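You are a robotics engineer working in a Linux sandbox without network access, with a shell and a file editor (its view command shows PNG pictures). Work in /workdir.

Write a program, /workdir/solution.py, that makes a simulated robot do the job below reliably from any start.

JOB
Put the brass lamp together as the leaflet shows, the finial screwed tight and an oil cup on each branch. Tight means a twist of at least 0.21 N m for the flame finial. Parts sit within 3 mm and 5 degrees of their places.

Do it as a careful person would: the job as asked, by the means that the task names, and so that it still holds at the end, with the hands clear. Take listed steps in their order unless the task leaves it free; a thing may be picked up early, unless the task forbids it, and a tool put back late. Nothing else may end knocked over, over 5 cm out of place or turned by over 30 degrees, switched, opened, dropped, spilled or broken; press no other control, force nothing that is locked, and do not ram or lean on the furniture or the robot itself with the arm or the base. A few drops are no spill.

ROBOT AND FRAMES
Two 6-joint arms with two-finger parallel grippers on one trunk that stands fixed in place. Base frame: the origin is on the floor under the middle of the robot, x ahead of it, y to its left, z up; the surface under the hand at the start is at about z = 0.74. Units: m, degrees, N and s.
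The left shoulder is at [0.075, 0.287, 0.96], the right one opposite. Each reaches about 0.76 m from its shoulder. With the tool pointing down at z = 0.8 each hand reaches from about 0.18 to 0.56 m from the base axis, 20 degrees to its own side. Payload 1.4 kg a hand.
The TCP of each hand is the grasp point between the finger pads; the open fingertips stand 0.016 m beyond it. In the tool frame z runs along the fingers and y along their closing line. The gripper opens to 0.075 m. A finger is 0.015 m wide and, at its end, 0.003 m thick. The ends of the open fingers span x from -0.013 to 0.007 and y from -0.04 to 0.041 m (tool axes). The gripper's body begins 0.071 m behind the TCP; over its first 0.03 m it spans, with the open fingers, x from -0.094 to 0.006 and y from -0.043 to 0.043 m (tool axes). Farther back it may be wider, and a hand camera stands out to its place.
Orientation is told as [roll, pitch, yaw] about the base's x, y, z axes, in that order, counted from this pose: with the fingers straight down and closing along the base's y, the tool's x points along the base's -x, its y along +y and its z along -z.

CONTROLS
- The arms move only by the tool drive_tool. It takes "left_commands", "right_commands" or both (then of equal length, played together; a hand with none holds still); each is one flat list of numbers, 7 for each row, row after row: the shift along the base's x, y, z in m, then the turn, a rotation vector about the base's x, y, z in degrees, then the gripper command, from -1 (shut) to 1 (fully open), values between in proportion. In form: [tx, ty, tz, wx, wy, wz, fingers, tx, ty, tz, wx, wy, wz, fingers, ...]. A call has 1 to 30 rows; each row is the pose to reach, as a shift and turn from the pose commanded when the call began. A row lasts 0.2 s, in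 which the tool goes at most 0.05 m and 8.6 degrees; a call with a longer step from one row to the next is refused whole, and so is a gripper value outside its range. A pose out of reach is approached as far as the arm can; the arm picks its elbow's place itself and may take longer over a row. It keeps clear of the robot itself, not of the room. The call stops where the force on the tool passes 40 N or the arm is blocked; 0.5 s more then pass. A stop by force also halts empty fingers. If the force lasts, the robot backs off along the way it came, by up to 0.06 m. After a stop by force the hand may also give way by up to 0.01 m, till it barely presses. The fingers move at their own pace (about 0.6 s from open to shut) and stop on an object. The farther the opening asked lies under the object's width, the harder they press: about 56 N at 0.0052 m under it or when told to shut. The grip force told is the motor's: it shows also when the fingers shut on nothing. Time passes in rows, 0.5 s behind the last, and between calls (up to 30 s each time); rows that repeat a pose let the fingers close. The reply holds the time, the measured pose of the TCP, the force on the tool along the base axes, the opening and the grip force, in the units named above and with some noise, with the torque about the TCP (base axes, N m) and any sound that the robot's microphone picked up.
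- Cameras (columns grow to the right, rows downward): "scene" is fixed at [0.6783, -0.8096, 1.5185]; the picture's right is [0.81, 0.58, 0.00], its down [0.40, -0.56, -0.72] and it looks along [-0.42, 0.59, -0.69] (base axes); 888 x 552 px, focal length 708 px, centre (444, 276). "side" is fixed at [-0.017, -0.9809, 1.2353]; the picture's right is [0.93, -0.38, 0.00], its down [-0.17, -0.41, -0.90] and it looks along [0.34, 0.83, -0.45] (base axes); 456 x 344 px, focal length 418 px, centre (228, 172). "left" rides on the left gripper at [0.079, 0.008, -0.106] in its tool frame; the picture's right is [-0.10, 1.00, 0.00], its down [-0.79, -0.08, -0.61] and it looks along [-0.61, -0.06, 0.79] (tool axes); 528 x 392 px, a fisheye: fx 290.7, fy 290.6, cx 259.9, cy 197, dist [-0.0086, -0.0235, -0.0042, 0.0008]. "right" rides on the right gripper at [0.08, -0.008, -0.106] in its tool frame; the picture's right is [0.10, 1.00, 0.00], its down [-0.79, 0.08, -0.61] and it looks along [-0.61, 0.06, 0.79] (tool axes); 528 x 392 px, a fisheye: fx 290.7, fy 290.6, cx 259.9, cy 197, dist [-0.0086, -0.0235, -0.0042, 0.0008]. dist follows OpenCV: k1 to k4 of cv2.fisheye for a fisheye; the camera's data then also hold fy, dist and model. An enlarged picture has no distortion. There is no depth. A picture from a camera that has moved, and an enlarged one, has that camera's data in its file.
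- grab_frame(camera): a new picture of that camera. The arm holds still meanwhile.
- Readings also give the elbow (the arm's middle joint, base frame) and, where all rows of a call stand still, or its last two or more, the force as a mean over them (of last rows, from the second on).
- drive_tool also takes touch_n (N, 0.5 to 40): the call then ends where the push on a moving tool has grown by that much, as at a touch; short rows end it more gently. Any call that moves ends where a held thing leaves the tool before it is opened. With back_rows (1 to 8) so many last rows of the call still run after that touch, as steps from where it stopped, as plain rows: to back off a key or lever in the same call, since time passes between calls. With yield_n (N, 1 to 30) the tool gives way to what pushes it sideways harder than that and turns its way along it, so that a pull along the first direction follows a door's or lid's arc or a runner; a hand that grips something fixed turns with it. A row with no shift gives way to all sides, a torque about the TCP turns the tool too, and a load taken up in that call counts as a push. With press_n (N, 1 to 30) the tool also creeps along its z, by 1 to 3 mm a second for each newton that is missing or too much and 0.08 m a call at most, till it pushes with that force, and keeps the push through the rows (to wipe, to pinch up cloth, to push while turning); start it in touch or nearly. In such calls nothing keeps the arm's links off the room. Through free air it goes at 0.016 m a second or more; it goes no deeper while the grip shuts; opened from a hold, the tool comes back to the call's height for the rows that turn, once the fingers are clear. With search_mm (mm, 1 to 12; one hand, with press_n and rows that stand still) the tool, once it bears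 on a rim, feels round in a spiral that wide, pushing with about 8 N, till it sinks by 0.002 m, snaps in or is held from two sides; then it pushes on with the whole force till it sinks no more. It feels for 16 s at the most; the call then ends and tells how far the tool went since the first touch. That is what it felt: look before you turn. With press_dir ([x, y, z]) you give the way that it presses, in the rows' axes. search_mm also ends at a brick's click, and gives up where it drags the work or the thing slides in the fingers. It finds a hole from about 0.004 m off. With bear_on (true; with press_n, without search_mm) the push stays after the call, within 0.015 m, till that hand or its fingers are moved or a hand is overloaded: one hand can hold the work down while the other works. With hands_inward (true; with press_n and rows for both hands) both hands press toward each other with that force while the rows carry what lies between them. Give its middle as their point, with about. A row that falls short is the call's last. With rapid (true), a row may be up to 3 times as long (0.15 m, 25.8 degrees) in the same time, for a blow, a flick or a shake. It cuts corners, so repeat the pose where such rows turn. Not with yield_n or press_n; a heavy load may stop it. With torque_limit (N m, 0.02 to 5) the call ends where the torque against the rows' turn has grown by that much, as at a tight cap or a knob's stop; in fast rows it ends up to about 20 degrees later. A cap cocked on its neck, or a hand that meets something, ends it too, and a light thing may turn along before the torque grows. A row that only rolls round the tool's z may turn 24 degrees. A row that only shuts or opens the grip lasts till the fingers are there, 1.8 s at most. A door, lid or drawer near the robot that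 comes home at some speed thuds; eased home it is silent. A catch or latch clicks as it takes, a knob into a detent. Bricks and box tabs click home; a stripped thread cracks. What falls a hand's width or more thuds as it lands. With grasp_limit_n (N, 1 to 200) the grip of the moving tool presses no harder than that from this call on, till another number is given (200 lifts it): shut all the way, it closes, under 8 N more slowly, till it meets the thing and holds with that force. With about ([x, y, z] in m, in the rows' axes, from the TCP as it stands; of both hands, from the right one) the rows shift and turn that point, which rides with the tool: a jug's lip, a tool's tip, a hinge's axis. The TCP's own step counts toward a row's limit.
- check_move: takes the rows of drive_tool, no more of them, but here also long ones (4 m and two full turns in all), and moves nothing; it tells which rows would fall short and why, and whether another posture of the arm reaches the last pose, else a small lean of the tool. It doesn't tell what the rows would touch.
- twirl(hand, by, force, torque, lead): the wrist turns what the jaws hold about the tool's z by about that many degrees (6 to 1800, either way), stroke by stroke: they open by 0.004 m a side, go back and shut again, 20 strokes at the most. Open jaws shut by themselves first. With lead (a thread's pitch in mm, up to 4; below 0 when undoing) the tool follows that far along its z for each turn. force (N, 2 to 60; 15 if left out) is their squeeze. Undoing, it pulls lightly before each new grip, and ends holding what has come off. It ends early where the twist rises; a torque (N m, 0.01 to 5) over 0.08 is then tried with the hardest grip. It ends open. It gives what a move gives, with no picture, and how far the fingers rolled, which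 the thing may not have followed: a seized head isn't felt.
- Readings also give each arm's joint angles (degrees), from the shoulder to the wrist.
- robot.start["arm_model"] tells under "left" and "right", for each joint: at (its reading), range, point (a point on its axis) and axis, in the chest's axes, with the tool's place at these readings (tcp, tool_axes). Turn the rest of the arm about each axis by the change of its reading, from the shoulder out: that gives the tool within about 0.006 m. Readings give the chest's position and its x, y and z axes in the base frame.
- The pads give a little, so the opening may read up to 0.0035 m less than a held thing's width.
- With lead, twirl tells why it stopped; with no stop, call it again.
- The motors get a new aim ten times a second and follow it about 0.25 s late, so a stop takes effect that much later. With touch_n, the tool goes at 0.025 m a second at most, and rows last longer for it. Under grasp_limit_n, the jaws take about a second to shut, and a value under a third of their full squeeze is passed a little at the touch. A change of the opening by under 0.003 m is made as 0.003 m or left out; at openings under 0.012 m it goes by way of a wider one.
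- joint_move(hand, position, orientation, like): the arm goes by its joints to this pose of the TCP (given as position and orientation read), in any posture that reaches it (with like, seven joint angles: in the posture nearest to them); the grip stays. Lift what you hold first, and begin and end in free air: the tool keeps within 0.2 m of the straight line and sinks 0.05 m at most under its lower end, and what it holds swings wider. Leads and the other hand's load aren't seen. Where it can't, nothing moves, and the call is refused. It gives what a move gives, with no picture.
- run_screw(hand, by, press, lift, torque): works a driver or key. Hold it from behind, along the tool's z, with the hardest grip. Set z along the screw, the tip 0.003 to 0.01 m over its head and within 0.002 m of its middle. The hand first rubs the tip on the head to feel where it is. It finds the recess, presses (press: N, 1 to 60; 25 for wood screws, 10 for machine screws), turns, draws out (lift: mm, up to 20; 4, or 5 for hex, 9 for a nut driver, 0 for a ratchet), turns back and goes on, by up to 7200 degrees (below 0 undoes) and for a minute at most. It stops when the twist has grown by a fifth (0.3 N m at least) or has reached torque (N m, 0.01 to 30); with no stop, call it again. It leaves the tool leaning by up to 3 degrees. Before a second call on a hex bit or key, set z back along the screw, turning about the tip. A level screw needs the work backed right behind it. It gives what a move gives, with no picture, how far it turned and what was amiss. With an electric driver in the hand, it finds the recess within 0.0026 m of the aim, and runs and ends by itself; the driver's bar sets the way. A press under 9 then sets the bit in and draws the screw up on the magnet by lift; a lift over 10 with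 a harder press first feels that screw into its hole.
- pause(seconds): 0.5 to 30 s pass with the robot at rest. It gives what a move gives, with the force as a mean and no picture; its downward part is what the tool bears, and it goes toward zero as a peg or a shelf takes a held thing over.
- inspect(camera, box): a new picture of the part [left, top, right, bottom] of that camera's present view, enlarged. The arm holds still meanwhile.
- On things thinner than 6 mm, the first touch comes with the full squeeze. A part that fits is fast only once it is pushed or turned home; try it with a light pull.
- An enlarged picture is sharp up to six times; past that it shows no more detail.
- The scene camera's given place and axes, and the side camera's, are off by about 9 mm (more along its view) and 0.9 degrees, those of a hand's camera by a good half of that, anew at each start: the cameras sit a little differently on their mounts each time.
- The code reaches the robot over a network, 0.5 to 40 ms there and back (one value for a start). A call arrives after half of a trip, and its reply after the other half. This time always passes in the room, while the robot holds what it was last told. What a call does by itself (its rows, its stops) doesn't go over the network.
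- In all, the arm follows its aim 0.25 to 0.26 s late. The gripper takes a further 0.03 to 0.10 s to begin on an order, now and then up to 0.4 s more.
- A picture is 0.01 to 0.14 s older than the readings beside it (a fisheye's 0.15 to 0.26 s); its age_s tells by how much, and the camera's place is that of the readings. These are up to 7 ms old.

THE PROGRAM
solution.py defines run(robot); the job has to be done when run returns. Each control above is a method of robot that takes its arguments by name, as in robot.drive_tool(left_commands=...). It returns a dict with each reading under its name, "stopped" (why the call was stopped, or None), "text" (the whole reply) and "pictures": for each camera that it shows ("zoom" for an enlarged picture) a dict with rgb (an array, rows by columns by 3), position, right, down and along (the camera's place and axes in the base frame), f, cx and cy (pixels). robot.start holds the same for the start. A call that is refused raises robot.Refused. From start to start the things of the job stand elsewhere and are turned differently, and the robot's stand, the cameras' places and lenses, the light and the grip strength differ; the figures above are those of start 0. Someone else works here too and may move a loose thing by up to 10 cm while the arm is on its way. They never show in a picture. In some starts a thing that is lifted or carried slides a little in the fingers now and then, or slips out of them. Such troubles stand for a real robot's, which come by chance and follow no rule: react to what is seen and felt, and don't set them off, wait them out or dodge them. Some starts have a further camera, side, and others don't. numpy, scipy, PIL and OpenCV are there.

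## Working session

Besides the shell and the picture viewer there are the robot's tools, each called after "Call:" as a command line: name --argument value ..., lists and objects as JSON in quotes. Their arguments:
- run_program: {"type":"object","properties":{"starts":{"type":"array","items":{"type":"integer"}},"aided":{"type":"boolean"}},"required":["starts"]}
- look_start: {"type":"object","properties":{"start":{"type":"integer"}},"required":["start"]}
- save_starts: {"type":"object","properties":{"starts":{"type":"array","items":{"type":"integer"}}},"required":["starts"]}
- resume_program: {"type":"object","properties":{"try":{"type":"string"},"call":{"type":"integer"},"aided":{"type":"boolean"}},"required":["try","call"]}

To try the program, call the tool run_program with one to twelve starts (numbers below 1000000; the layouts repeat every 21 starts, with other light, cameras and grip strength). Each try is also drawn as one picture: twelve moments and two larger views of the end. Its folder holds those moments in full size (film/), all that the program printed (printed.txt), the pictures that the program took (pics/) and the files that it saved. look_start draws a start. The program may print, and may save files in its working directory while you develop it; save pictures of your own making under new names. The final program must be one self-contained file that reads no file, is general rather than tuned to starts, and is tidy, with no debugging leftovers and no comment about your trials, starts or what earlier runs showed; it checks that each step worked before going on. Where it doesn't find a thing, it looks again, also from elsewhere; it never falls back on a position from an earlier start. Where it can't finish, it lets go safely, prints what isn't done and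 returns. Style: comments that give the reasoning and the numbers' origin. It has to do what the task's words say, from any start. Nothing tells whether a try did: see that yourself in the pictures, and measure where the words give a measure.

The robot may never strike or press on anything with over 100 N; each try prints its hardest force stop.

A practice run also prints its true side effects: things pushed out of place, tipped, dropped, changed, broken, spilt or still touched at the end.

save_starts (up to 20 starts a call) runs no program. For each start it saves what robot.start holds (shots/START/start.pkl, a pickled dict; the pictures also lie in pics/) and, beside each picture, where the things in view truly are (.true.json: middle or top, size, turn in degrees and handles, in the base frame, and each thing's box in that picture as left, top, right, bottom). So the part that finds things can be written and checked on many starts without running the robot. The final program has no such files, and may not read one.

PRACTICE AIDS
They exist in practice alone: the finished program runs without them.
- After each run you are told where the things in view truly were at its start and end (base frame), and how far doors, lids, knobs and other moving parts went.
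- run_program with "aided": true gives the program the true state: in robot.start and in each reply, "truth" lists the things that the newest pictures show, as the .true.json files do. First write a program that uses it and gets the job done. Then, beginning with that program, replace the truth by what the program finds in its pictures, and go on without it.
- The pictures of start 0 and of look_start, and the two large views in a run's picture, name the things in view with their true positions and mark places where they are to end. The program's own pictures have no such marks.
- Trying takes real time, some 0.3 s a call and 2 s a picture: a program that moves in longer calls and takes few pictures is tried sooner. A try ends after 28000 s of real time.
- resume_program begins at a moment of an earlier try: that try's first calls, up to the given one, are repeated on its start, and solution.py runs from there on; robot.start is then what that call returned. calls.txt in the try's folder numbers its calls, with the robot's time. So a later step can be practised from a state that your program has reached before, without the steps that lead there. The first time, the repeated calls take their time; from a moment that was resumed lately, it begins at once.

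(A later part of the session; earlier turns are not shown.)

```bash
        out = unit((thing.centre - SHOULDER[arm.side]) * [1, 1, 0])
        tips = skin[::len(skin) // 60] + 0.016 * out[:2]
        tips = np.column_stack([tips, np.full(len(tips), TABLE + 0.004)])
        R = np.array([tilted(heading(out) + aside, tilt) @ turn(UP, roll)
                      for aside in (-15, 0, 15) for tilt in (35, 42, 48, 53, 57) for roll in (-90, -70, 70, 90)])
        T = pose(R, tips[:, None] - R @ [0, 0, 0.016])
        # Best is a tip that comes down beside the part, not on it, and pulls through its middle.
        wide = np.abs((tips - thing.centre) @ np.cross(UP, out)) / 0.015 + np.exp(-tree.query(tips[:, :2])[0] / 0.005) * 2
        space = Space(bench, arm, [thing], other=False)

        def surcharge(i, j):
            q = arm.reach(np.array([T[i, j], shifted(T[i, j], -0.05 * out)]))[0]
            return crowding(space.clearance(q, 0.0, floor=0.008).min(0), 0.003)

        cost, place = cheapest(wide[:, None] + strain(arm, T) / 2 + strain(arm, shifted(T, 0.035 * UP)) / 2, surcharge)
        if place:
            choices.append((cost, arm, T[place], out))
    if not choices:
        raise Trouble(f'the {thing.kind} is out of reach')
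    cost, arm, T, out = min(choices, key=lambda choice: choice[0])
    log('RAKE', thing.kind, cost, arm.side, T[:3, 3] * 100, T[2, :3])  # DEV
    park(bench, bench.other(arm))
    arm.grip(0.0)
    hold = inv(thing.T) @ T
    travel(bench, arm, shifted(T, 0.05 * UP - 0.02 * out))
    thing.lost = True
    if glance(bench, arm.side, thing):
        T = shifted(T, (thing.T @ hold - T)[:3, 3] * [1, 1, 0])
        arm.follow([shifted(T, 0.035 * UP)])
        arm.follow([shifted(T, -0.003 * UP)], 0.005, free=False)
        log('   raking', difference(arm.T, T) * 1000, arm.force)  # DEV
        arm.follow([shifted(T, -0.003 * UP - 0.055 * out)], 0.005, free=False)
        log('   raked', difference(arm.T, T) * 1000, arm.force)  # DEV
        arm.follow([shifted(arm.T, 0.04 * UP)], 0.008, free=False)
        thing.frame.put(shifted(thing.T, -0.04 * out), resting(0.015, 30))


# --- Fitting a part ------------------------------------------------------------------------------------------

class Fitting:
    """A held part on its way down to its seat."""

    def __init__(self, bench, arm, seats):
        j = best_seat(bench, arm, seats)
        self.bench, self.arm, self.thing, self.seats = bench, arm, arm.held, seats
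        self.holder, self.place, self.depth = seats.holders[j], seats.places[j], seats.depth
        self.kind, self.aside = self.thing.kind, np.zeros(3)
        self.below = self.holder if self.kind in PEGS else bench.fitted(STACK[STACK.index(self.kind) - 1])[0]
        self.subjects = [(self.holder, self.holder.shape if self.kind in PEGS else SHAPE['tip']), *whole(self.thing)]
        if self.kind == 'finial':   # little of the rod shows over the bead
            self.subjects.insert(0, *whole(self.below))

    def hand(self, height):
        """The tool's pose with the part so high above its seat."""
        return shifted(self.holder.T @ shifted(self.place, height * UP) @ inv(self.thing.frame.local), self.aside)

    def off(self):
        return difference(self.thing.T, self.holder.T @ self.place)

    def look(self):
        arm, bench = self.arm, self.bench
        found = compare(bench, self.subjects, [arm.side, bench.other(arm).side])
        if min(found[:, :-1].max(1).min(), found[:, -1].min()) < 1:
            found = np.vstack([found, compare(bench, self.subjects, bench.fixed)])
        if min(found[:, :-1].max(), found[:, -1].max()) < 1:
            raise Trouble(f'the {self.kind} and its seat are not both to be seen')
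        log('off', self.off() * [1e3, 1e3, 1e3, 57, 57, 57], 'sd', np.sqrt(np.diag(self.bench.belief.spread(self.thing.frame, self.holder.frame, self.thing.T[:3, 3]))) * [1e4, 1e4, 1e4, 570, 570, 570])  # DEV

    def approach(self):
        bench, arm, low = self.bench, self.arm, self.hand(self.depth * (self.kind == 'finial'))
        travel(bench, arm, self.hand(self.depth + 0.02))
        mouth = apply(self.holder.T @ self.place, [0, 0, self.depth * (self.kind != 'branch')])
        face(bench, bench.other(arm), mouth, self.subjects, arm,
             [self.hand(self.depth + 0.003), swung(low, arm.pad, self.seats.swing(low, arm.pad))])
        self.thing.frame.loosen(SLIDING)
        self.look()

    def line_up(self):
        """Hold the part 3 mm over the mouth, till fresh pictures show it there. Each move of the arm
        scatters by about 0.6 mm, so it is no use asking for much less."""
        self.aside = np.zeros(3)
        for _ in range(4):
            self.arm.settle(self.hand(self.depth + 0.003), 0.001)
            self.thing.frame.loosen(SLIDING / 9)
            self.look()
            if norm(self.off()[:2]) < 0.0012 and self.off()[2] < self.depth + 0.005:
                break

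    def sink(self, height, stir=0.0):
        """Aim the part at a height above its seat, rubbing it round a circle of radius stir on the way."""
        round_trip = shifted(self.hand(height), circle(stir, 0, 10)[[*range(10), 0]]) if stir else []
        self.arm.follow([*round_trip, self.hand(height)], 0.01 if stir else 0.002, free=False)
        log('   sink', height * 1000, stir * 1000, self.off() * [1e3, 1e3, 1e3, 57, 57, 57], self.arm.force)  # DEV

    def work_down(self, height, stirs=(0.002, 0.0035, 0.0035)):
        """Take the part down to that height, feeling for the way where it catches; false if it stays caught.

        It is never aimed more than 7 mm under where it is, so the soft arm presses with 3 or 4 N at most."""
        left = list(stirs)
        while self.off()[2] > height + 0.0015:
            before = self.off()[2]
            aim = max(before - 0.007, height - 0.003)
            self.sink(aim)
            while self.off()[2] > max(before - 0.003, height + 0.0015):
                if not left:
                    return False
                self.sink(aim, left.pop(0))
        return True

    def enter(self):
        """Get the part well on its way: on the rod, past the step where the thread ends, 14 mm down. The
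        finial drops 3.5 mm before it meets the thread, and there it stands by itself."""
        way_in = {'branch': 0.008, 'cup': 0.006, 'finial': 0.003}.get(self.kind, 0.02)
        for _ in range(4):
            self.line_up()
            if self.work_down(max(self.depth - way_in, 0.001)):
                if self.kind != 'finial':
                    return
                self.thing.frame.loosen(SLIDING)
                self.look()
                if self.off()[2] < self.depth - 0.0015 and norm(self.off()[:2]) < 0.002:
                    return
            self.sink(self.depth + 0.006)
            self.thing.frame.loosen(9 * SLIDING)
        raise Trouble(f'the {self.kind} does not go on')

    def lower(self):
        """Let a part down the rod as far as the hand can go. Before the rod's tip meets the palm, the hand
        swings down round its pinch, in a grip so light that the part stays upright."""
        arm, space = self.arm, Space(self.bench, self.arm)
        swing, done = self.seats.swing(self.hand(0), arm.pad), 0.0

        def go(height, degrees):
            T = swung(self.hand(height), arm.pad, degrees)
            q, room = arm.reach(T)
            if room < 1 or space.clearance(q, arm.width) < 0.001:
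                return False
            arm.follow([T], 0.008, free=False)
            error = difference(arm.T, T)
            log('   lowered', height * 1000, degrees, error * 1000, arm.force)  # DEV
            self.aside += 0.6 * error[:3] * [1, 1, 0]   # where the rod pushes the hand, it gives way
            return error[2] < 0.007 and norm(error[3:]) < 0.05

        for height in np.linspace(self.off()[2], -0.001, int(self.off()[2] / 0.018) + 2)[1:]:
            if swing > 3 and not done and self.seats.swing(self.hand(height - 0.005), arm.pad) > 0 and self.kind != 'ring':
                arm.grip(0.0, 14)
                done = swing
            if not go(height, done):
                break

    def press(self):
        """Push a branch or a cup home."""
        self.work_down(0.001)
        for beyond in (0.006, 0.014):
            self.sink(-beyond, 0.0015)
            if self.off()[2] < 0.0005:
                break

    def release(self):
        """Let go, and see whether the part sits on its seat."""
        thing, height = self.thing, (self.depth - 0.0035) * (self.kind == 'finial')
        thing.frame.put(*self.seats.rest(self.holder, shifted(self.place, height * UP)), self.holder.frame)
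        let_go(self.bench, self.arm)
        thing.fitted = seated(self.bench, thing, self.below, self.place)
        thing.lost = not thing.fitted

    def run(self):
        self.approach()
        self.enter()
        try:
            if self.kind != 'finial':
                self.press() if self.kind in PEGS else self.lower()
        except Trouble:     # what slips out of the fingers now is guided to its seat
            log('SLIPPED on the way down')  # DEV
        self.release()


def seated(bench, thing, below, place):
    """Whether the cameras see a part at its place, to within the 3 mm and 5 degrees of the task."""
    found = compare(bench, whole(below, thing), bench.cameras)[:, 1]
    if found.sum() < 1:
        face(bench, min(bench.arms, key=lambda arm: norm(SHOULDER[arm.side] - thing.centre)), thing.centre, whole(thing))
        found = np.r_[found, compare(bench, whole(below, thing), SIDES)[:, 1]]
    off = thing.frame.local[:3, 3] - place[:3, 3]
    log('seated', found, off * 1000, angle(thing.frame.local[:3, 2], UP))  # DEV
    return found.max() == 1 and found.sum() > -2 and norm(off) < 0.0025 + 0.0075 * (thing.kind == 'finial')
E
python3 - <<'E'
def sub(f,a,b,n=1):
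    s=open(f).read(); assert s.count(a)>=1,(f,a); open(f,'w').write(s.replace(a,b) if n==0 else s.replace(a,b,n))
sub('plan.py',"""PEGS = {""","""STACK = ['foot', *LEVELS]
PEGS = {""")
sub('plan.py',"""    def swing(self, T, pad):""","""    def rest(self, holder, place):
        \"\"\"How a part comes to rest at a place, and the doubt of that. A branch droops by its tenon's play.\"\"\"
        droop = turn([0, 1, 0], 3.0 * (self.kind == 'branch'))
        yaw = 0 if self.kind in ROUND else 1.5 if self.kind == 'branch' else 4
        return holder.T @ place @ pose(droop), doubt([0.0005, 0.0005, 0.0015], [1, 1, yaw])

    def swing(self, T, pad):""")
sub('bench.py',"""ROUND = (""","""LYING, TEETER = ('branch', 'finial'), doubt(0.0007, 2)      # these rest less surely than on a flat foot
ROUND = (""")
sub('bench.py',"""    def note(self, reply):
        for arm""","""    def fitted(self, kind):
        return [thing for thing in self.things if thing.kind == kind and thing.fitted]

    def loose(self, kind):
        return [thing for thing in self.things if thing.kind == kind and not thing.fitted]

    def note(self, reply):
        for arm""")
sub('bench.py',"""    def screen(self, camera, but=None, fingers=True):""","""    def screen(self, camera, but=None, fingers=True, arms=None):""")
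sub('bench.py',"""        balls = []
        for arm in self.arms:
            centres""","""        balls = [np.zeros((0, 4))]
        for arm in self.arms if arms is None else arms:
            centres""")
sub('space.py',"things = [t for t in bench.things if t not in ignore and t is not arm.held]","things = [t for t in bench.things if t not in ignore and t is not arm.held]")
E
cat > turns.py <<'E'
from moves import *


# --- Turning things round the rod ----------------------------------------------------------------------------

def wrapped(degrees, period=360):
    return (degrees + period / 2) % period - period / 2


def stretch(good):
    """First and last place of the longest unbroken run of true values."""
    ends = np.flatnonzero(np.diff(np.r_[0, good, 0])).reshape(-1, 2)
    return ends[np.argmax(ends[:, 1] - ends[:, 0])] - [0, 1] if len(ends) else (0, 0)


def fork(bench, ring, left):
    """The best stroke that leads a branch round between the open fingers: arm, branch, grip and degrees."""
    branches, grips = bench.fitted('branch'), Grips.of('branch')
    outer = np.flatnonzero((np.abs(grips.T[:, 1, 1]) > 0.99) & (grips.cost < 1.15)
                           & (grips.T[:, 0, 3] + (grips.T[:, 0, :3] * grips.pad).sum(1) > 0.04))
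    steps = np.linspace(0, left, int(abs(left) / 8) + 2)
    orbit = np.array([about(ring.T[:3, 3], R) for R in turn(UP, steps)])
    T = orbit @ (np.array([branch.T for branch in branches])[:, None] @ grips.T[outer])[:, :, None]
    best = np.inf, None
    for arm in bench.arms:
        # The branches go round with the hand, so they matter only at the start.
        now, later = Space(bench, arm, other=False), Space(bench, arm, branches, other=False)
        worst = np.maximum.accumulate(strain(arm, T), -1) + strain(arm, T[:, :, :1] @ pose(p=[0, 0, -0.04])) / 2
        bound = np.where(steps == 0, np.inf, worst + np.abs(steps - left) / 20)
        ends = bound.argmin(-1)

        def surcharge(i, j):
            way = T[i[:, None], j[:, None], (ends[i, j][:, None] * np.linspace(0, 1, 5)).astype(int)]
            q, width = arm.reach(way)[0], opened(grips.width[outer[j]], 0.005)
            return crowding(np.minimum(now.clearance(q[:, 0], width) + 0.002, later.clearance(q, width[:, None]).min(1)), 0.005)

        cost, place = cheapest(bound.min(-1), surcharge, best[0])
        if place:
            best = cost, (arm, branches[place[0]], outer[place[1]], steps[ends[place]])
    if not best[1]:
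        raise Trouble('no branch can be reached to turn the ring')
    return best[1]


def turn_ring(bench, degrees):
    """Turn the ring, which is loose on the rod till the finial is tight."""
    ring, grips = bench.fitted('ring')[0], Grips.of('branch')
    goal = heading(ring.T[:3, 0]) + degrees
    for _ in range(5):
        left = wrapped(goal - heading(ring.T[:3, 0]))
        if abs(left) < 6:
            return
        arm, branch, k, by = fork(bench, ring, left)
        log('FORK', left, by, arm.side, grips.T[k][2, :3], grips.width[k] * 1000)  # DEV
        park(bench, bench.other(arm))
        arm.grip(opened(grips.width[k], 0.005))
        travel(bench, arm, Space(bench, arm).way_out(branch.T @ grips.T[k], arm.width)[0])
        compare(bench, whole(ring, branch), [arm.side])
        arm.settle(branch.T @ grips.T[k], 0.002, 2)
        # The hand goes 4 degrees farther, which is the branch's play between the fingers.
        arm.follow([about(ring.T[:3, 3], turn(UP, a)) @ arm.T for a in np.linspace(0, by + 4 * np.sign(by), int(abs(by) / 6) + 2)[1:]], 0.008)
        ring.frame.local = ring.frame.local @ pose(turn(UP, by))
        ring.frame.loosen(resting(0.0003, 3))
        for other in bench.fitted('branch'):
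            other.frame.loosen(doubt(0.0003, 1.5))
        arm.follow([about(ring.T[:3, 3], turn(UP, -3 * np.sign(by))) @ arm.T])
        withdraw(bench, arm)
        if compare(bench, whole(ring, *bench.fitted('branch')), [arm.side, *bench.fixed]).max() < 1:
            raise Trouble('the ring is not to be seen after turning')
        log('   ring', wrapped(goal - heading(ring.T[:3, 0])))  # DEV


class Spanner:
    """The hand as a spanner for the finial.

    The rod's top is mostly too high and too far for the hand to stand over it and twirl, so the hand leans,
    takes the finial by its round base and swings round the rod, stroke by stroke."""
    OPEN, PAD, PINCH = 0.044, np.array([0, 0, 0.010]), 0.009     # the fingertips stay clear of the bead
    PITCH = 0.00125     # m a turn: an M8 thread
    # N m: twice what the task asks, as the reading is good to about 0.1. At 0.7 the whole lamp would turn.
    TIGHT = 0.42

    def __init__(self, bench):
        self.bench, choices = bench, []
        self.foot, self.bead, self.finial = (bench.fitted(kind)[0] for kind in ('foot', 'bead', 'finial'))
        for arm in bench.arms:
            azimuths = heading(self.foot.T[:3, 3] - SHOULDER[arm.side]) + np.arange(90, -91, -5.0)
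            space = Space(bench, arm, [self.finial, self.bead], other=False)
            for self.tilt in (30, 40, 50, 60, 70):
                T = self.hand(azimuths, LEVELS['finial'] + 0.004)
                cost = strain(arm, T)
                good = cost < 0.8
                good[good] = space.clearance(arm.reach(T[good])[0], self.OPEN) > 0.008
                first, last = stretch(good)
                spare = max(last - first - 24, 0) // 2
                arc = slice(first + spare, last - spare + 1)
                choices.append((cost[arc].mean() + self.tilt / 300 - len(azimuths[arc]) / 12, self.tilt, azimuths[arc], arm))
        _, self.tilt, arc, self.arm = min(choices, key=lambda choice: choice[0])
        if len(arc) < 8:
            raise Trouble('there is no room to turn the finial')
        self.stations, self.errors = np.linspace(arc[0], arc[-1], 5), np.zeros((5, 6))
        self.azimuth = arc[0]
        log('spanner', self.arm.side, self.tilt, self.stations)  # DEV

    def hand(self, azimuth, height=None):
        R, height = tilted(azimuth, self.tilt), height or self.finial.frame.local[2, 3]
        return pose(R, apply(self.foot.T, [0, 0, height + self.PINCH]) - R @ self.PAD)

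    def gap(self):
        return self.finial.T[2, 3] - self.bead.T[2, 3] - (LEVELS['finial'] - LEVELS['bead'])

    def look(self):
        return compare(self.bench, whole(self.bead, self.finial), [self.arm.side])[0, 1] == 1

    def rehearse(self):
        """Go once round the arc with open fingers, and note at each station how the arm's reading errs."""
        bench, arm = self.bench, self.arm
        park(bench, bench.other(arm))
        arm.grip(self.OPEN)
        travel(bench, arm, self.hand(self.stations[-1]) @ pose(p=[0, 0, -0.06]))
        self.look()
        arm.follow([self.hand(self.stations[-1]) @ pose(p=[0, 0, -0.02])])
        seen = self.look()
        for k in range(4, -1, -1):
            arm.follow([self.hand(a) for a in np.linspace(self.stations[min(k + 1, 4)], self.stations[k], 4)])
            seen += self.look()
            self.errors[k] = difference(arm.read, arm.T)
        if not seen:
            self.finial.fitted, self.finial.lost = False, True
            raise Trouble('the finial is not on the rod')

    def swing(self, end, free):
        azimuths = np.linspace(self.azimuth, end, int(abs(end - self.azimuth) / 6) + 2)[1:]
        errors = np.array([np.interp(-azimuths, -self.stations, e) for e in self.errors.T]).T
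        self.arm.steer(inverse(self.arm.side, np.array([*map(nudged, self.hand(azimuths), errors)]))[0], free)
        self.azimuth = end

    def follow_up(self, turned):
        """See how far the finial has gone with a stroke: all the way, or less where the fingers slid."""
        start, frame = self.finial.T, self.finial.frame
        for share in (1, 0.75, 0.5, 0.25, 0):
            T = pose(turn(UP, -share * turned + heading(start[:3, 0])), start[:3, 3] - UP * self.PITCH * share * turned / 360)
            frame.put(T, doubt([0.0003, 0.0003, 0.0005], [0.5, 0.5, 12]), self.foot.frame)
            if self.look():
                log('   stroke', turned, share, self.gap() * 1000, heading(self.finial.T[:3, 0]))  # DEV
                return
        frame.put(start, doubt([0.0003, 0.0003, 0.001], [0.5, 0.5, 45]), self.foot.frame)

    def run(self):
        """Run the finial down in a light grip that would slide if it bound, and tighten it in short steps."""
        arm, first, last, idle = self.arm, self.stations[0], self.stations[-1], [0.0]
        self.rehearse()
        for _ in range(4500 // int(first - last)):
            start, near = first, self.gap() < 0.0016 or idle[-1] > np.median(idle) + 0.15
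            if near:
                # The flame is wider than the base: begin where the fingers shut beside it, not on its edges.
                starts = np.arange(first, last + 20, -5)
                start = starts[np.argmax(np.abs(wrapped(starts - heading(self.finial.T[:3, 0]), 180)) < 40)]
                self.swing(start, True)
            DEV.width = 0.026  # DEV
            arm.grip(0.0, 200 if near else 12)
            if arm.width < 0.015:
                raise Trouble('the fingers missed the finial')
            twists = [0.0]
            for end in np.arange(start - 5, last - 1, -5) if near else [last]:
                self.swing(end, False)
                twists.append(arm.twist - np.clip(np.median(idle), 0, 0.15))
                if near: log('      twist', end, twists[-1], arm.force)  # DEV
                tight = near and min(twists[-2:]) > self.TIGHT - 0.1 and np.mean(twists[-2:]) > self.TIGHT
                if tight:
                    break
            idle, turned = idle + [arm.twist] * (not near), start - self.azimuth
            arm.relax()
            arm.grip(self.OPEN)
            self.swing(first, True)
            self.follow_up(turned)
            if tight:
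                withdraw(self.bench, arm)
                if self.gap() > 0.0025:
                    raise Trouble('the finial binds before it is down')
                return
        raise Trouble('the finial does not get tight')
E
cat > job.py <<'E'
from turns import *
from finding import *


# --- The job -------------------------------------------------------------------------------------------------

ORDER = ['dish', 'stout', 'ring', 'slim', *['branch'] * 4, 'bowl', 'bead', 'finial', *['cup'] * 4]     # the leaflet's
YAWS = turn(UP, np.arange(0, 360, 15.0))
SOCKETS = pose(turn(UP, np.arange(0, 360, 90.0))) @ pose(p=[0.0185, 0, 0.018])
PIN = [0.06, 0, 0.0217]     # where a cup sits on its branch
FAIR = 2.6      # a way that costs more is so tight or so stretched that a detour is worth looking for


def seats_for(bench, kind):
    """The free places on the lamp for a part of this kind."""
    taken = bench.fitted(kind)
    if kind == 'branch':
        places = [T for T in SOCKETS if all(norm(T[:2, 3] - other.frame.local[:2, 3]) > 0.01 for other in taken)]
        return Seats(kind, bench.fitted('ring') * len(places), places)
    if kind == 'cup':
        free = [branch for branch in bench.fitted('branch') if all(cup.frame.parent is not branch.frame for cup in taken)]
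        return Seats(kind, [branch for branch in free for _ in YAWS], np.tile(pose(YAWS, PIN), (len(free), 1, 1)))
    return Seats(kind, bench.fitted('foot') * len(YAWS), pose(YAWS, [0, 0, LEVELS[kind]]))


def lamp_to_be(bench, kind):
    """Points of the lamp as it will stand when a part of this kind is due, its branches turned any way."""
    clouds = [np.zeros((0, 3))]
    for earlier in dict.fromkeys(ORDER[:ORDER.index(kind) + (kind in PEGS)]):
        places = pose(p=[0, 0, LEVELS.get(earlier, LEVELS['ring'])])
        if earlier in PEGS:
            places = places @ pose(YAWS) @ SOCKETS[0] @ pose(p=np.multiply(PIN, earlier == 'cup'))
        clouds.append(apply(bench.fitted('foot')[0].T @ places, SHAPE[earlier].skin()[::8]).reshape(-1, 3))
    return np.vstack(clouds)


@contextmanager
def supposing(bench, points=np.zeros((0, 3)), ring=0.0):
    """Plan as if these points were in the way, too, and the ring were turned by so many degrees."""
    frame = bench.fitted('ring')[0].frame if ring else bench.fitted('foot')[0].frame
    before = bench.clutter, frame.local
    bench.clutter, frame.local = np.vstack([bench.clutter, points]), frame.local @ pose(turn(UP, ring))
    try:
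        yield
    finally:
        bench.clutter, frame.local = before


def free_spots(bench, thing):
    """A few free places on the table near the arms, each with the thing turned and laid in all ways."""
    foot = bench.fitted('foot')[0].T[:3, 3]
    places = np.array([(x, y, TABLE) for x in np.arange(0.26, 0.58, 0.015) for y in np.arange(-0.5, 0.5, 0.015)])
    others = np.vstack([bench.clutter] + [t.skin() for t in bench.things if t is not thing])
    room = cKDTree(others[:, :2]).query(places[:, :2])[0] - thing.shape.radius
    margin = -(places[:, :2] @ bench.ground[:, :2].T + bench.ground[:, 2]).max(1) - thing.shape.radius / 2
    far = norm((places[:, None] - np.array(list(SHOULDER.values())))[..., :2])
    cost = (np.exp(-room / 0.02) * 3 + np.exp(-margin / 0.01) + np.exp((0.15 - norm(places - foot)) / 0.02)
            + np.exp((far.min(1) - 0.52) / 0.04) + np.exp((0.27 - far.min(1)) / 0.03))
    chosen = []
    for handy in (far.max(1) - 0.58, far[:, 0] - 0.5, far[:, 1] - 0.5, far.max(1) - 0.58):     # for both arms, or one
        chosen.append(places[np.argmin(cost + np.exp(handy / 0.03))])
        cost = cost + 3 * (norm(places - chosen[-1]) < 0.07)
    yaws = turn(UP, np.arange(0, 360, 30.0))
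    poses = [laid(thing.kind, rest, yaws, place) for place in chosen for rest in RESTS[thing.kind][:PUT_WAYS.get(thing.kind, 1)]]
    return np.vstack(poses)


def shift_part(bench, thing, seats, direct=np.inf):
    """Move a part on the table to where it is better to take for the seats; false if nothing is gained."""
    spots = free_spots(bench, thing)
    onward = np.zeros(len(spots))
    if seats:
        alike = 12 if thing.kind in ROUND else 1
        onward = np.repeat([Way(bench, thing, seats, T, FAIR + 2).cost for T in spots[::alike]], alike)
    spots = Spots(spots, 2 * onward)
    way = Way(bench, thing, spots)
    log('RELAY', thing.kind, direct, onward.min(), way.cost, way.arm and (way.arm.side, onward[way.seat]))  # DEV
    if not way.arm or onward[way.seat] > direct - 0.8:
        return False
    take(bench, way.arm, thing, way.grip)
    put_down(bench, way.arm, spots)
    thing.failures.pop()
    return True


def fetch(bench, thing):
    """Bring a part nearer if it would be hard to take once the lamp has grown."""
    for _ in range(6):
        try:
            find_all(bench)
            with supposing(bench, lamp_to_be(bench, thing.kind)):
                cost = Way(bench, thing, Spots(thing.T[None])).cost
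            log('fetch', thing.kind, cost)  # DEV
            if cost < FAIR + 1:
                return
            if not shift_part(bench, thing, None):
                rake(bench, thing)
        except Trouble as trouble:
            log('TROUBLE', trouble)  # DEV
            recover(bench)


def ring_turns(bench):
    """Turns of the ring to think of, the smallest first. It is led by a branch, so it needs one."""
    return sorted(range(-160, 181, 20), key=abs) if 0 < len(bench.fitted('branch')) < 4 else [0]


def advance(bench, kind):
    """Take one step toward fitting a part of this kind: fit it, or make that possible."""
    seats, best = seats_for(bench, kind), (np.inf, None, None, 0)
    for degrees in ring_turns(bench):
        toll = 0.5 * bool(degrees) + abs(degrees) / 250
        with supposing(bench, ring=degrees):
            for thing in bench.loose(kind):
                way = Way(bench, thing, seats, limit=best[0] - toll)
                best = (way.cost + toll, thing, way, degrees) if way.arm else best
        if best[0] < toll + 1.6:
            break
    cost, thing, way, degrees = best
    log('PLAN', kind, cost, way and (way.arm.side, way.grip, way.seat), degrees)  # DEV
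    if way is None or way.cost > FAIR:
        anywhere = seats
        if len(ring_turns(bench)) > 1:
            anywhere = Seats(kind, bench.fitted('ring') * 12, pose(YAWS[::2]) @ SOCKETS[0], ignore=bench.fitted(kind))
        for other in sorted(bench.loose(kind), key=lambda t: t is not thing):
            if shift_part(bench, other, anywhere, way.cost if way else np.inf):
                return
    if way is None:
        return rake(bench, bench.loose(kind)[0])
    if degrees:
        return turn_ring(bench, degrees)
    take(bench, way.arm, thing, way.grip)
    try:
        fitting = Fitting(bench, way.arm, seats)
    except Trouble:     # it sits in the fingers otherwise than planned
        return put_down(bench, way.arm, Spots(free_spots(bench, thing)))
    fitting.run()


def aim_branches(bench):
    """Turn the ring so that all four pins are in reach, as it will not turn once the finial is tight."""
    grips, costs = Grips.of('cup'), []
    plain = np.flatnonzero((grips.cost < 0.3) & (grips.T[:, 2, 2] < -0.65) & (grips.T[:, 2, 0] < 0.3))
    turns = range(-45, 45, 10)
    for degrees in (0, *turns):
        with supposing(bench, lamp_to_be(bench, 'finial')[-1:0] if False else lamp_top(bench), degrees):
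            spaces, worst = [Space(bench, arm, other=False) for arm in bench.arms], 0
            for branch in bench.fitted('branch'):
                seats, cost = Seats('cup', [branch] * 6, pose(YAWS[:6], PIN)), 9
                T, pads = seats.poses @ grips.T[plain, None], grips.pad[plain]
                for space in spaces:
                    cost = cheapest(seats.bound(space.arm, T, pads[:, None]),
                                    lambda i, j: seats.surcharge(space, T[i, j], pads[i], 0.047), cost)[0]
                worst = max(worst, cost)
        costs.append(worst + 0.4 * bool(degrees))
        if costs[0] < 0.8:
            break
    log('AIM', np.array(costs))  # DEV
    turn_ring(bench, (0, *turns)[np.argmin(costs)])


def lamp_top(bench):
    foot = bench.fitted('foot')[0].T
    return np.vstack([apply(foot @ pose(p=[0, 0, LEVELS[kind]]), SHAPE[kind].skin()) for kind in ('bowl', 'bead', 'finial')])


def recover(bench):
    """After a mishap: put down what is held, note what has slipped, and get the hands into the open."""
    for arm in bench.arms:
        thing = arm.held
        try:
            arm.relax()
            if arm.holds():
                arm.follow([shifted(arm.T, 0.01 * UP)])
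                put_down(bench, arm, Spots(free_spots(bench, thing)))
            elif thing:
                thing.frame.put(thing.T, doubt(0.01, 10))
                thing.lost, arm.held = True, None
            if Space(bench, arm).clearance(arm.q, arm.width) < 0.01:
                let_go(bench, arm, 0.004)
            park(bench, arm)
        except Trouble as trouble:
            log('TROUBLE in recovery', trouble)  # DEV


def persist(bench, done, step, tries=12):
    """Repeat a step, putting things right after each mishap, till its aim is reached."""
    for _ in range(tries):
        try:
            find_all(bench)
            if done():
                return
            step()
        except Trouble as trouble:
            log('TROUBLE', trouble)  # DEV
            recover(bench)
    if not done():
        raise Trouble('too many mishaps')


def assemble(bench):
    for thing in list(bench.things):
        if not thing.fitted:
            fetch(bench, thing)
    for n, kind in enumerate(ORDER):
        if len(bench.fitted(kind)) > ORDER[:n].count(kind): continue  # DEV
        DEV.save(bench)  # DEV
        if kind == 'bowl':
            aim_branches(bench)
        persist(bench, lambda: len(bench.fitted(kind)) > ORDER[:n].count(kind), lambda: advance(bench, kind))
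        if kind == 'finial':
            DEV.save(bench)  # DEV
            Spanner(bench).run()
    for arm in bench.arms:
        park(bench, arm)
E
cat > finding.py <<'E'
from moves import *
def find_all(bench):
    for t in bench.things:
        if t.lost: DEV.refresh(bench,t)
E
python3 - <<'E'
def sub(f,a,b,n=1):
    s=open(f).read(); assert s.count(a)>=1,(f,a); open(f,'w').write(s.replace(a,b) if n==0 else s.replace(a,b,n))
sub('job.py',"lamp_to_be(bench, 'finial')[-1:0] if False else lamp_top(bench)","lamp_top(bench)")
sub('kin.py',"import copy\n","import copy\nfrom contextlib import contextmanager\n")
sub('plan.py',"""    def __init__(self, kind, holders, places, extra=0.0):
        self.kind, self.holders, self.places, self.extra = kind, holders, np.array(places), extra""","""    def __init__(self, kind, holders, places, ignore=()):
        self.kind, self.holders, self.places, self.ignore = kind, holders, np.array(places), ignore""")
sub('plan.py',"return (strain(arm, top) + low) * 0.7 + self.extra","return (strain(arm, top) + low) * 0.7")
sub('plan.py',"self.poses, self.extra = poses, extra","self.poses, self.extra, self.ignore = poses, extra, ()")
sub('plan.py',"Space(bench, arm, [thing], other=False), np.full","Space(bench, arm, [thing, *goal.ignore], other=False), np.full")
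sub('bench.py',"""def resting(shift""","""def laid(kind, rest, R, place):
    \"\"\"Poses of a part at rest in one of its ways, turned by R, with its middle over a place on the table.\"\"\"
    up, height = unit(rest[0]), rest[1] / 1000
    R = R @ rot(unit(np.cross(up, UP) + [1e-9, 0, 0]) * np.radians(angle(up, UP)))
    return pose(R, (place - R @ SHAPE[kind].centre) * [1, 1, 0] + [0, 0, TABLE + height])


def resting(shift""")
sub('bench.py',"LYING, TEETER","PUT_WAYS = {'branch': 2, 'finial': 1}    # how many of these are steady enough to put a part down in\nLYING, TEETER")
sub('exp.py',"    for a in b.arms: park(b,a)\n    for a in b.arms: log('calib'","    b.ground=ConvexHull([t.centre[:2] for t in b.things]).equations\n    for a in b.arms: park(b,a)\n    for a in b.arms: log('calib'")
sub('exp.py',"def do(b,kind):","DEV.refresh=refresh; DEV.save=save\ndef do(b,kind):")
E
cat > ../tools/dry.py <<'E'
"""Kinematic dry run: perfect arms, no pictures."""
from sim0 import *
import job, exp, dev, moves, turns
from job import *
class Dry:
    Refused=RuntimeError
    def __init__(self,s):
        self.start=pickle.load(open(f'/workdir/shots/{s}/start.pkl','rb')); self.T={a:read_pose(self.start,a) for a in SIDES}; self.w={a:.075 for a in SIDES}; self.n=0
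    def drive_tool(self,**kw):
        self.n+=1; DEV.calls+=1
        for a in SIDES:
            if a+'_commands' in kw:
                r=np.reshape(kw[a+'_commands'],(-1,7))[-1]; self.T[a]=nudged(self.T[a],np.r_[r[:3],np.radians(r[3:6])])
                self.w[a]=(r[6]+1)*.0375 if r[6]>-1 else DEV.width if 'grasp_limit_n' in kw else self.w[a]
        out={'stopped':None,'text':''}
        for a in SIDES:
            out.update({a+'_position':self.T[a][:3,3],a+'_orientation':Rotation.from_matrix(self.T[a][:3,:3]@DOWN).as_euler('xyz',degrees=True),a+'_grip_width':self.w[a],a+'_contact_force':[0,0,0],a+'_ft_torque':[0,0,0]})
        return out
Arm.FRICTION=np.zeros(6); Arm.BACKLASH=0
Bench.snap=lambda *a,**k:None
Bench.measure=lambda *a,**k:True
Spanner.run=lambda s:(s.rehearse(),withdraw(s.bench,s.arm))
DEV.save=lambda b:None
def found(b,t): t.lost=False
DEV.refresh=found
def dry(s):
    b=Bench(Dry(s))
    for t in truth(s):
        k,T=true_pose(t); b.things.append(Thing(b,k,T,doubt(.001,1))); b.things[-1].fitted=k=='foot'
    b.ground=ConvexHull([t.centre[:2] for t in b.things]).equations
    for a in b.arms: park(b,a)
    return b
def cheat(b,thing):
    s=seats_for(b,thing.kind); thing.frame.put(s.poses[0],doubt(.001,1),s.holders[0].frame); thing.fitted=True
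    for a in b.arms: a.held=None
if __name__=='__main__':
    for s in map(int,sys.argv[1:]) if sys.argv[1:] else range(21):
        DEV.on=True; DEV.f=open('/workdir/v/dry%d.txt'%s,'w'); DEV.calls=0
        b=dry(s); t0=time.time(); end='ok'
        try: assemble(b)
        except Trouble as e: end='FAILED %s'%e
        out=[]
        for l in open('/workdir/v/dry%d.txt'%s):
            w=l.split()[1:]
            if w[0]=='PLAN': out.append(w[1][:2]+w[2][:3]+('@'+w[-1] if w[-1]!='0' else ''))
            elif w[0]=='RELAY': out.append('R(%s %s)'%(w[1][:2],w[3][:3]))
            elif w[0] in('RAKE','FORK'): out.append(w[0].lower())
            elif w[0]=='TROUBLE': out.append('['+' '.join(w[1:6])+']')
        print(s,'%ds'%(time.time()-t0),b.robot.n,end,' '.join(out)[:420],flush=True)
E
cd ../tools; (timeout 550 python3 dry.py 0 4 > /tmp/a.txt 2>&1 &  timeout 550 python3 dry.py 17 2 > /tmp/b.txt 2>&1; wait); tail -n 12 /tmp/a.txt /tmp/b.txt
```

```text
==> /tmp/a.txt <==
0 45s 322 ok di0.9 st0.6 ri0.9 sl0.3 br1.9 br2.4 br2.5@-40 fork br1.8 br2.7@-100 fork br1.8 bo0.4 be1.2 fi1.1 cu0.2 cu0.3 cu0.3 cu0.6
4 28s 301 FAILED too many mishaps R(br 0.0) rake di0.8 st0.3 ri0.9 sl0.4 br0.8 br1.9 br2.6@40 fork br1.9 br3.4@-160 fork [a pose is out of] br3.4@-160 fork [a pose is out of] br3.4@-160 fork [a pose is out of] br3.4@-160 fork [a pose is out of] br3.4@-160 fork [a pose is out of] br3.4@-160 fork [a pose is out of] br3.4@-160 fork [a pose is out of] br3.4@-160 fork [a pose is out of] br3.4@-160 fork [a pose is out of] br3.4@-160 fork [a pose is out of]

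==> /tmp/b.txt <==
17 49s 289 FAILED too many mishaps R(br 0.0) rake R(br 0.0) rake R(br 0.0) di0.9 st0.4 ri0.9 sl0.3 br1.6 br1.8 br2.1 br2.8@-120 fork [a pose is out of] br2.8@-120 fork [a pose is out of] br2.8@-120 fork [a pose is out of] br2.8@-120 fork [a pose is out of] br2.8@-120 fork [a pose is out of] br2.8@-120 fork [a pose is out of] br2.8@-120 fork [a pose is out of] br2.8@-120 fork [a pose is out of] br2.8@-120 fork [a pose is out of] br2.8@-120 fork [a pose
2 67s 351 ok di0.9 st0.4 ri0.9 sl0.3 br1.7 br2.0 br2.5@-40 fork br1.8 br3.3@-60 R(br 1.5) br2.6@80 fork br1.8 bo0.3 be1.2 fi1.6 cu0.2 cu0.2 cu1.0 cu2.7 R(cu 0.5) cu0.5
```

```bash
cd /workdir; wc -l src/*.py tools/*.py
```

```text
   189 src/arm.py
    46 src/arm0.py
    95 src/belief.py
   185 src/bench.py
    35 src/dev.py
    14 src/dims.py
   179 src/edges.py
    66 src/exp.py
     4 src/finding.py
   251 src/fit.py
    81 src/grips.py
   215 src/job.py
   142 src/kin.py
    76 src/models.py
   341 src/moves.py
   124 src/plan.py
   193 src/shapes.py
   118 src/space.py
   182 src/turns.py
    44 src/view.py
    32 tools/dbg.py
    49 tools/dry.py
     4 tools/fits.py
   103 tools/kin_old.py
    14 tools/mont.py
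    47 tools/parfit.py
     5 tools/pics.py
    17 tools/rect.py
    27 tools/sim0.py
    33 tools/t1.py
    40 tools/t2.py
    38 tools/t3.py
    16 tools/t4.py
    32 tools/t5.py
    17 tools/t6.py
    13 tools/t7.py
    11 tools/t8.py
    19 tools/t9.py
  3097 total
```

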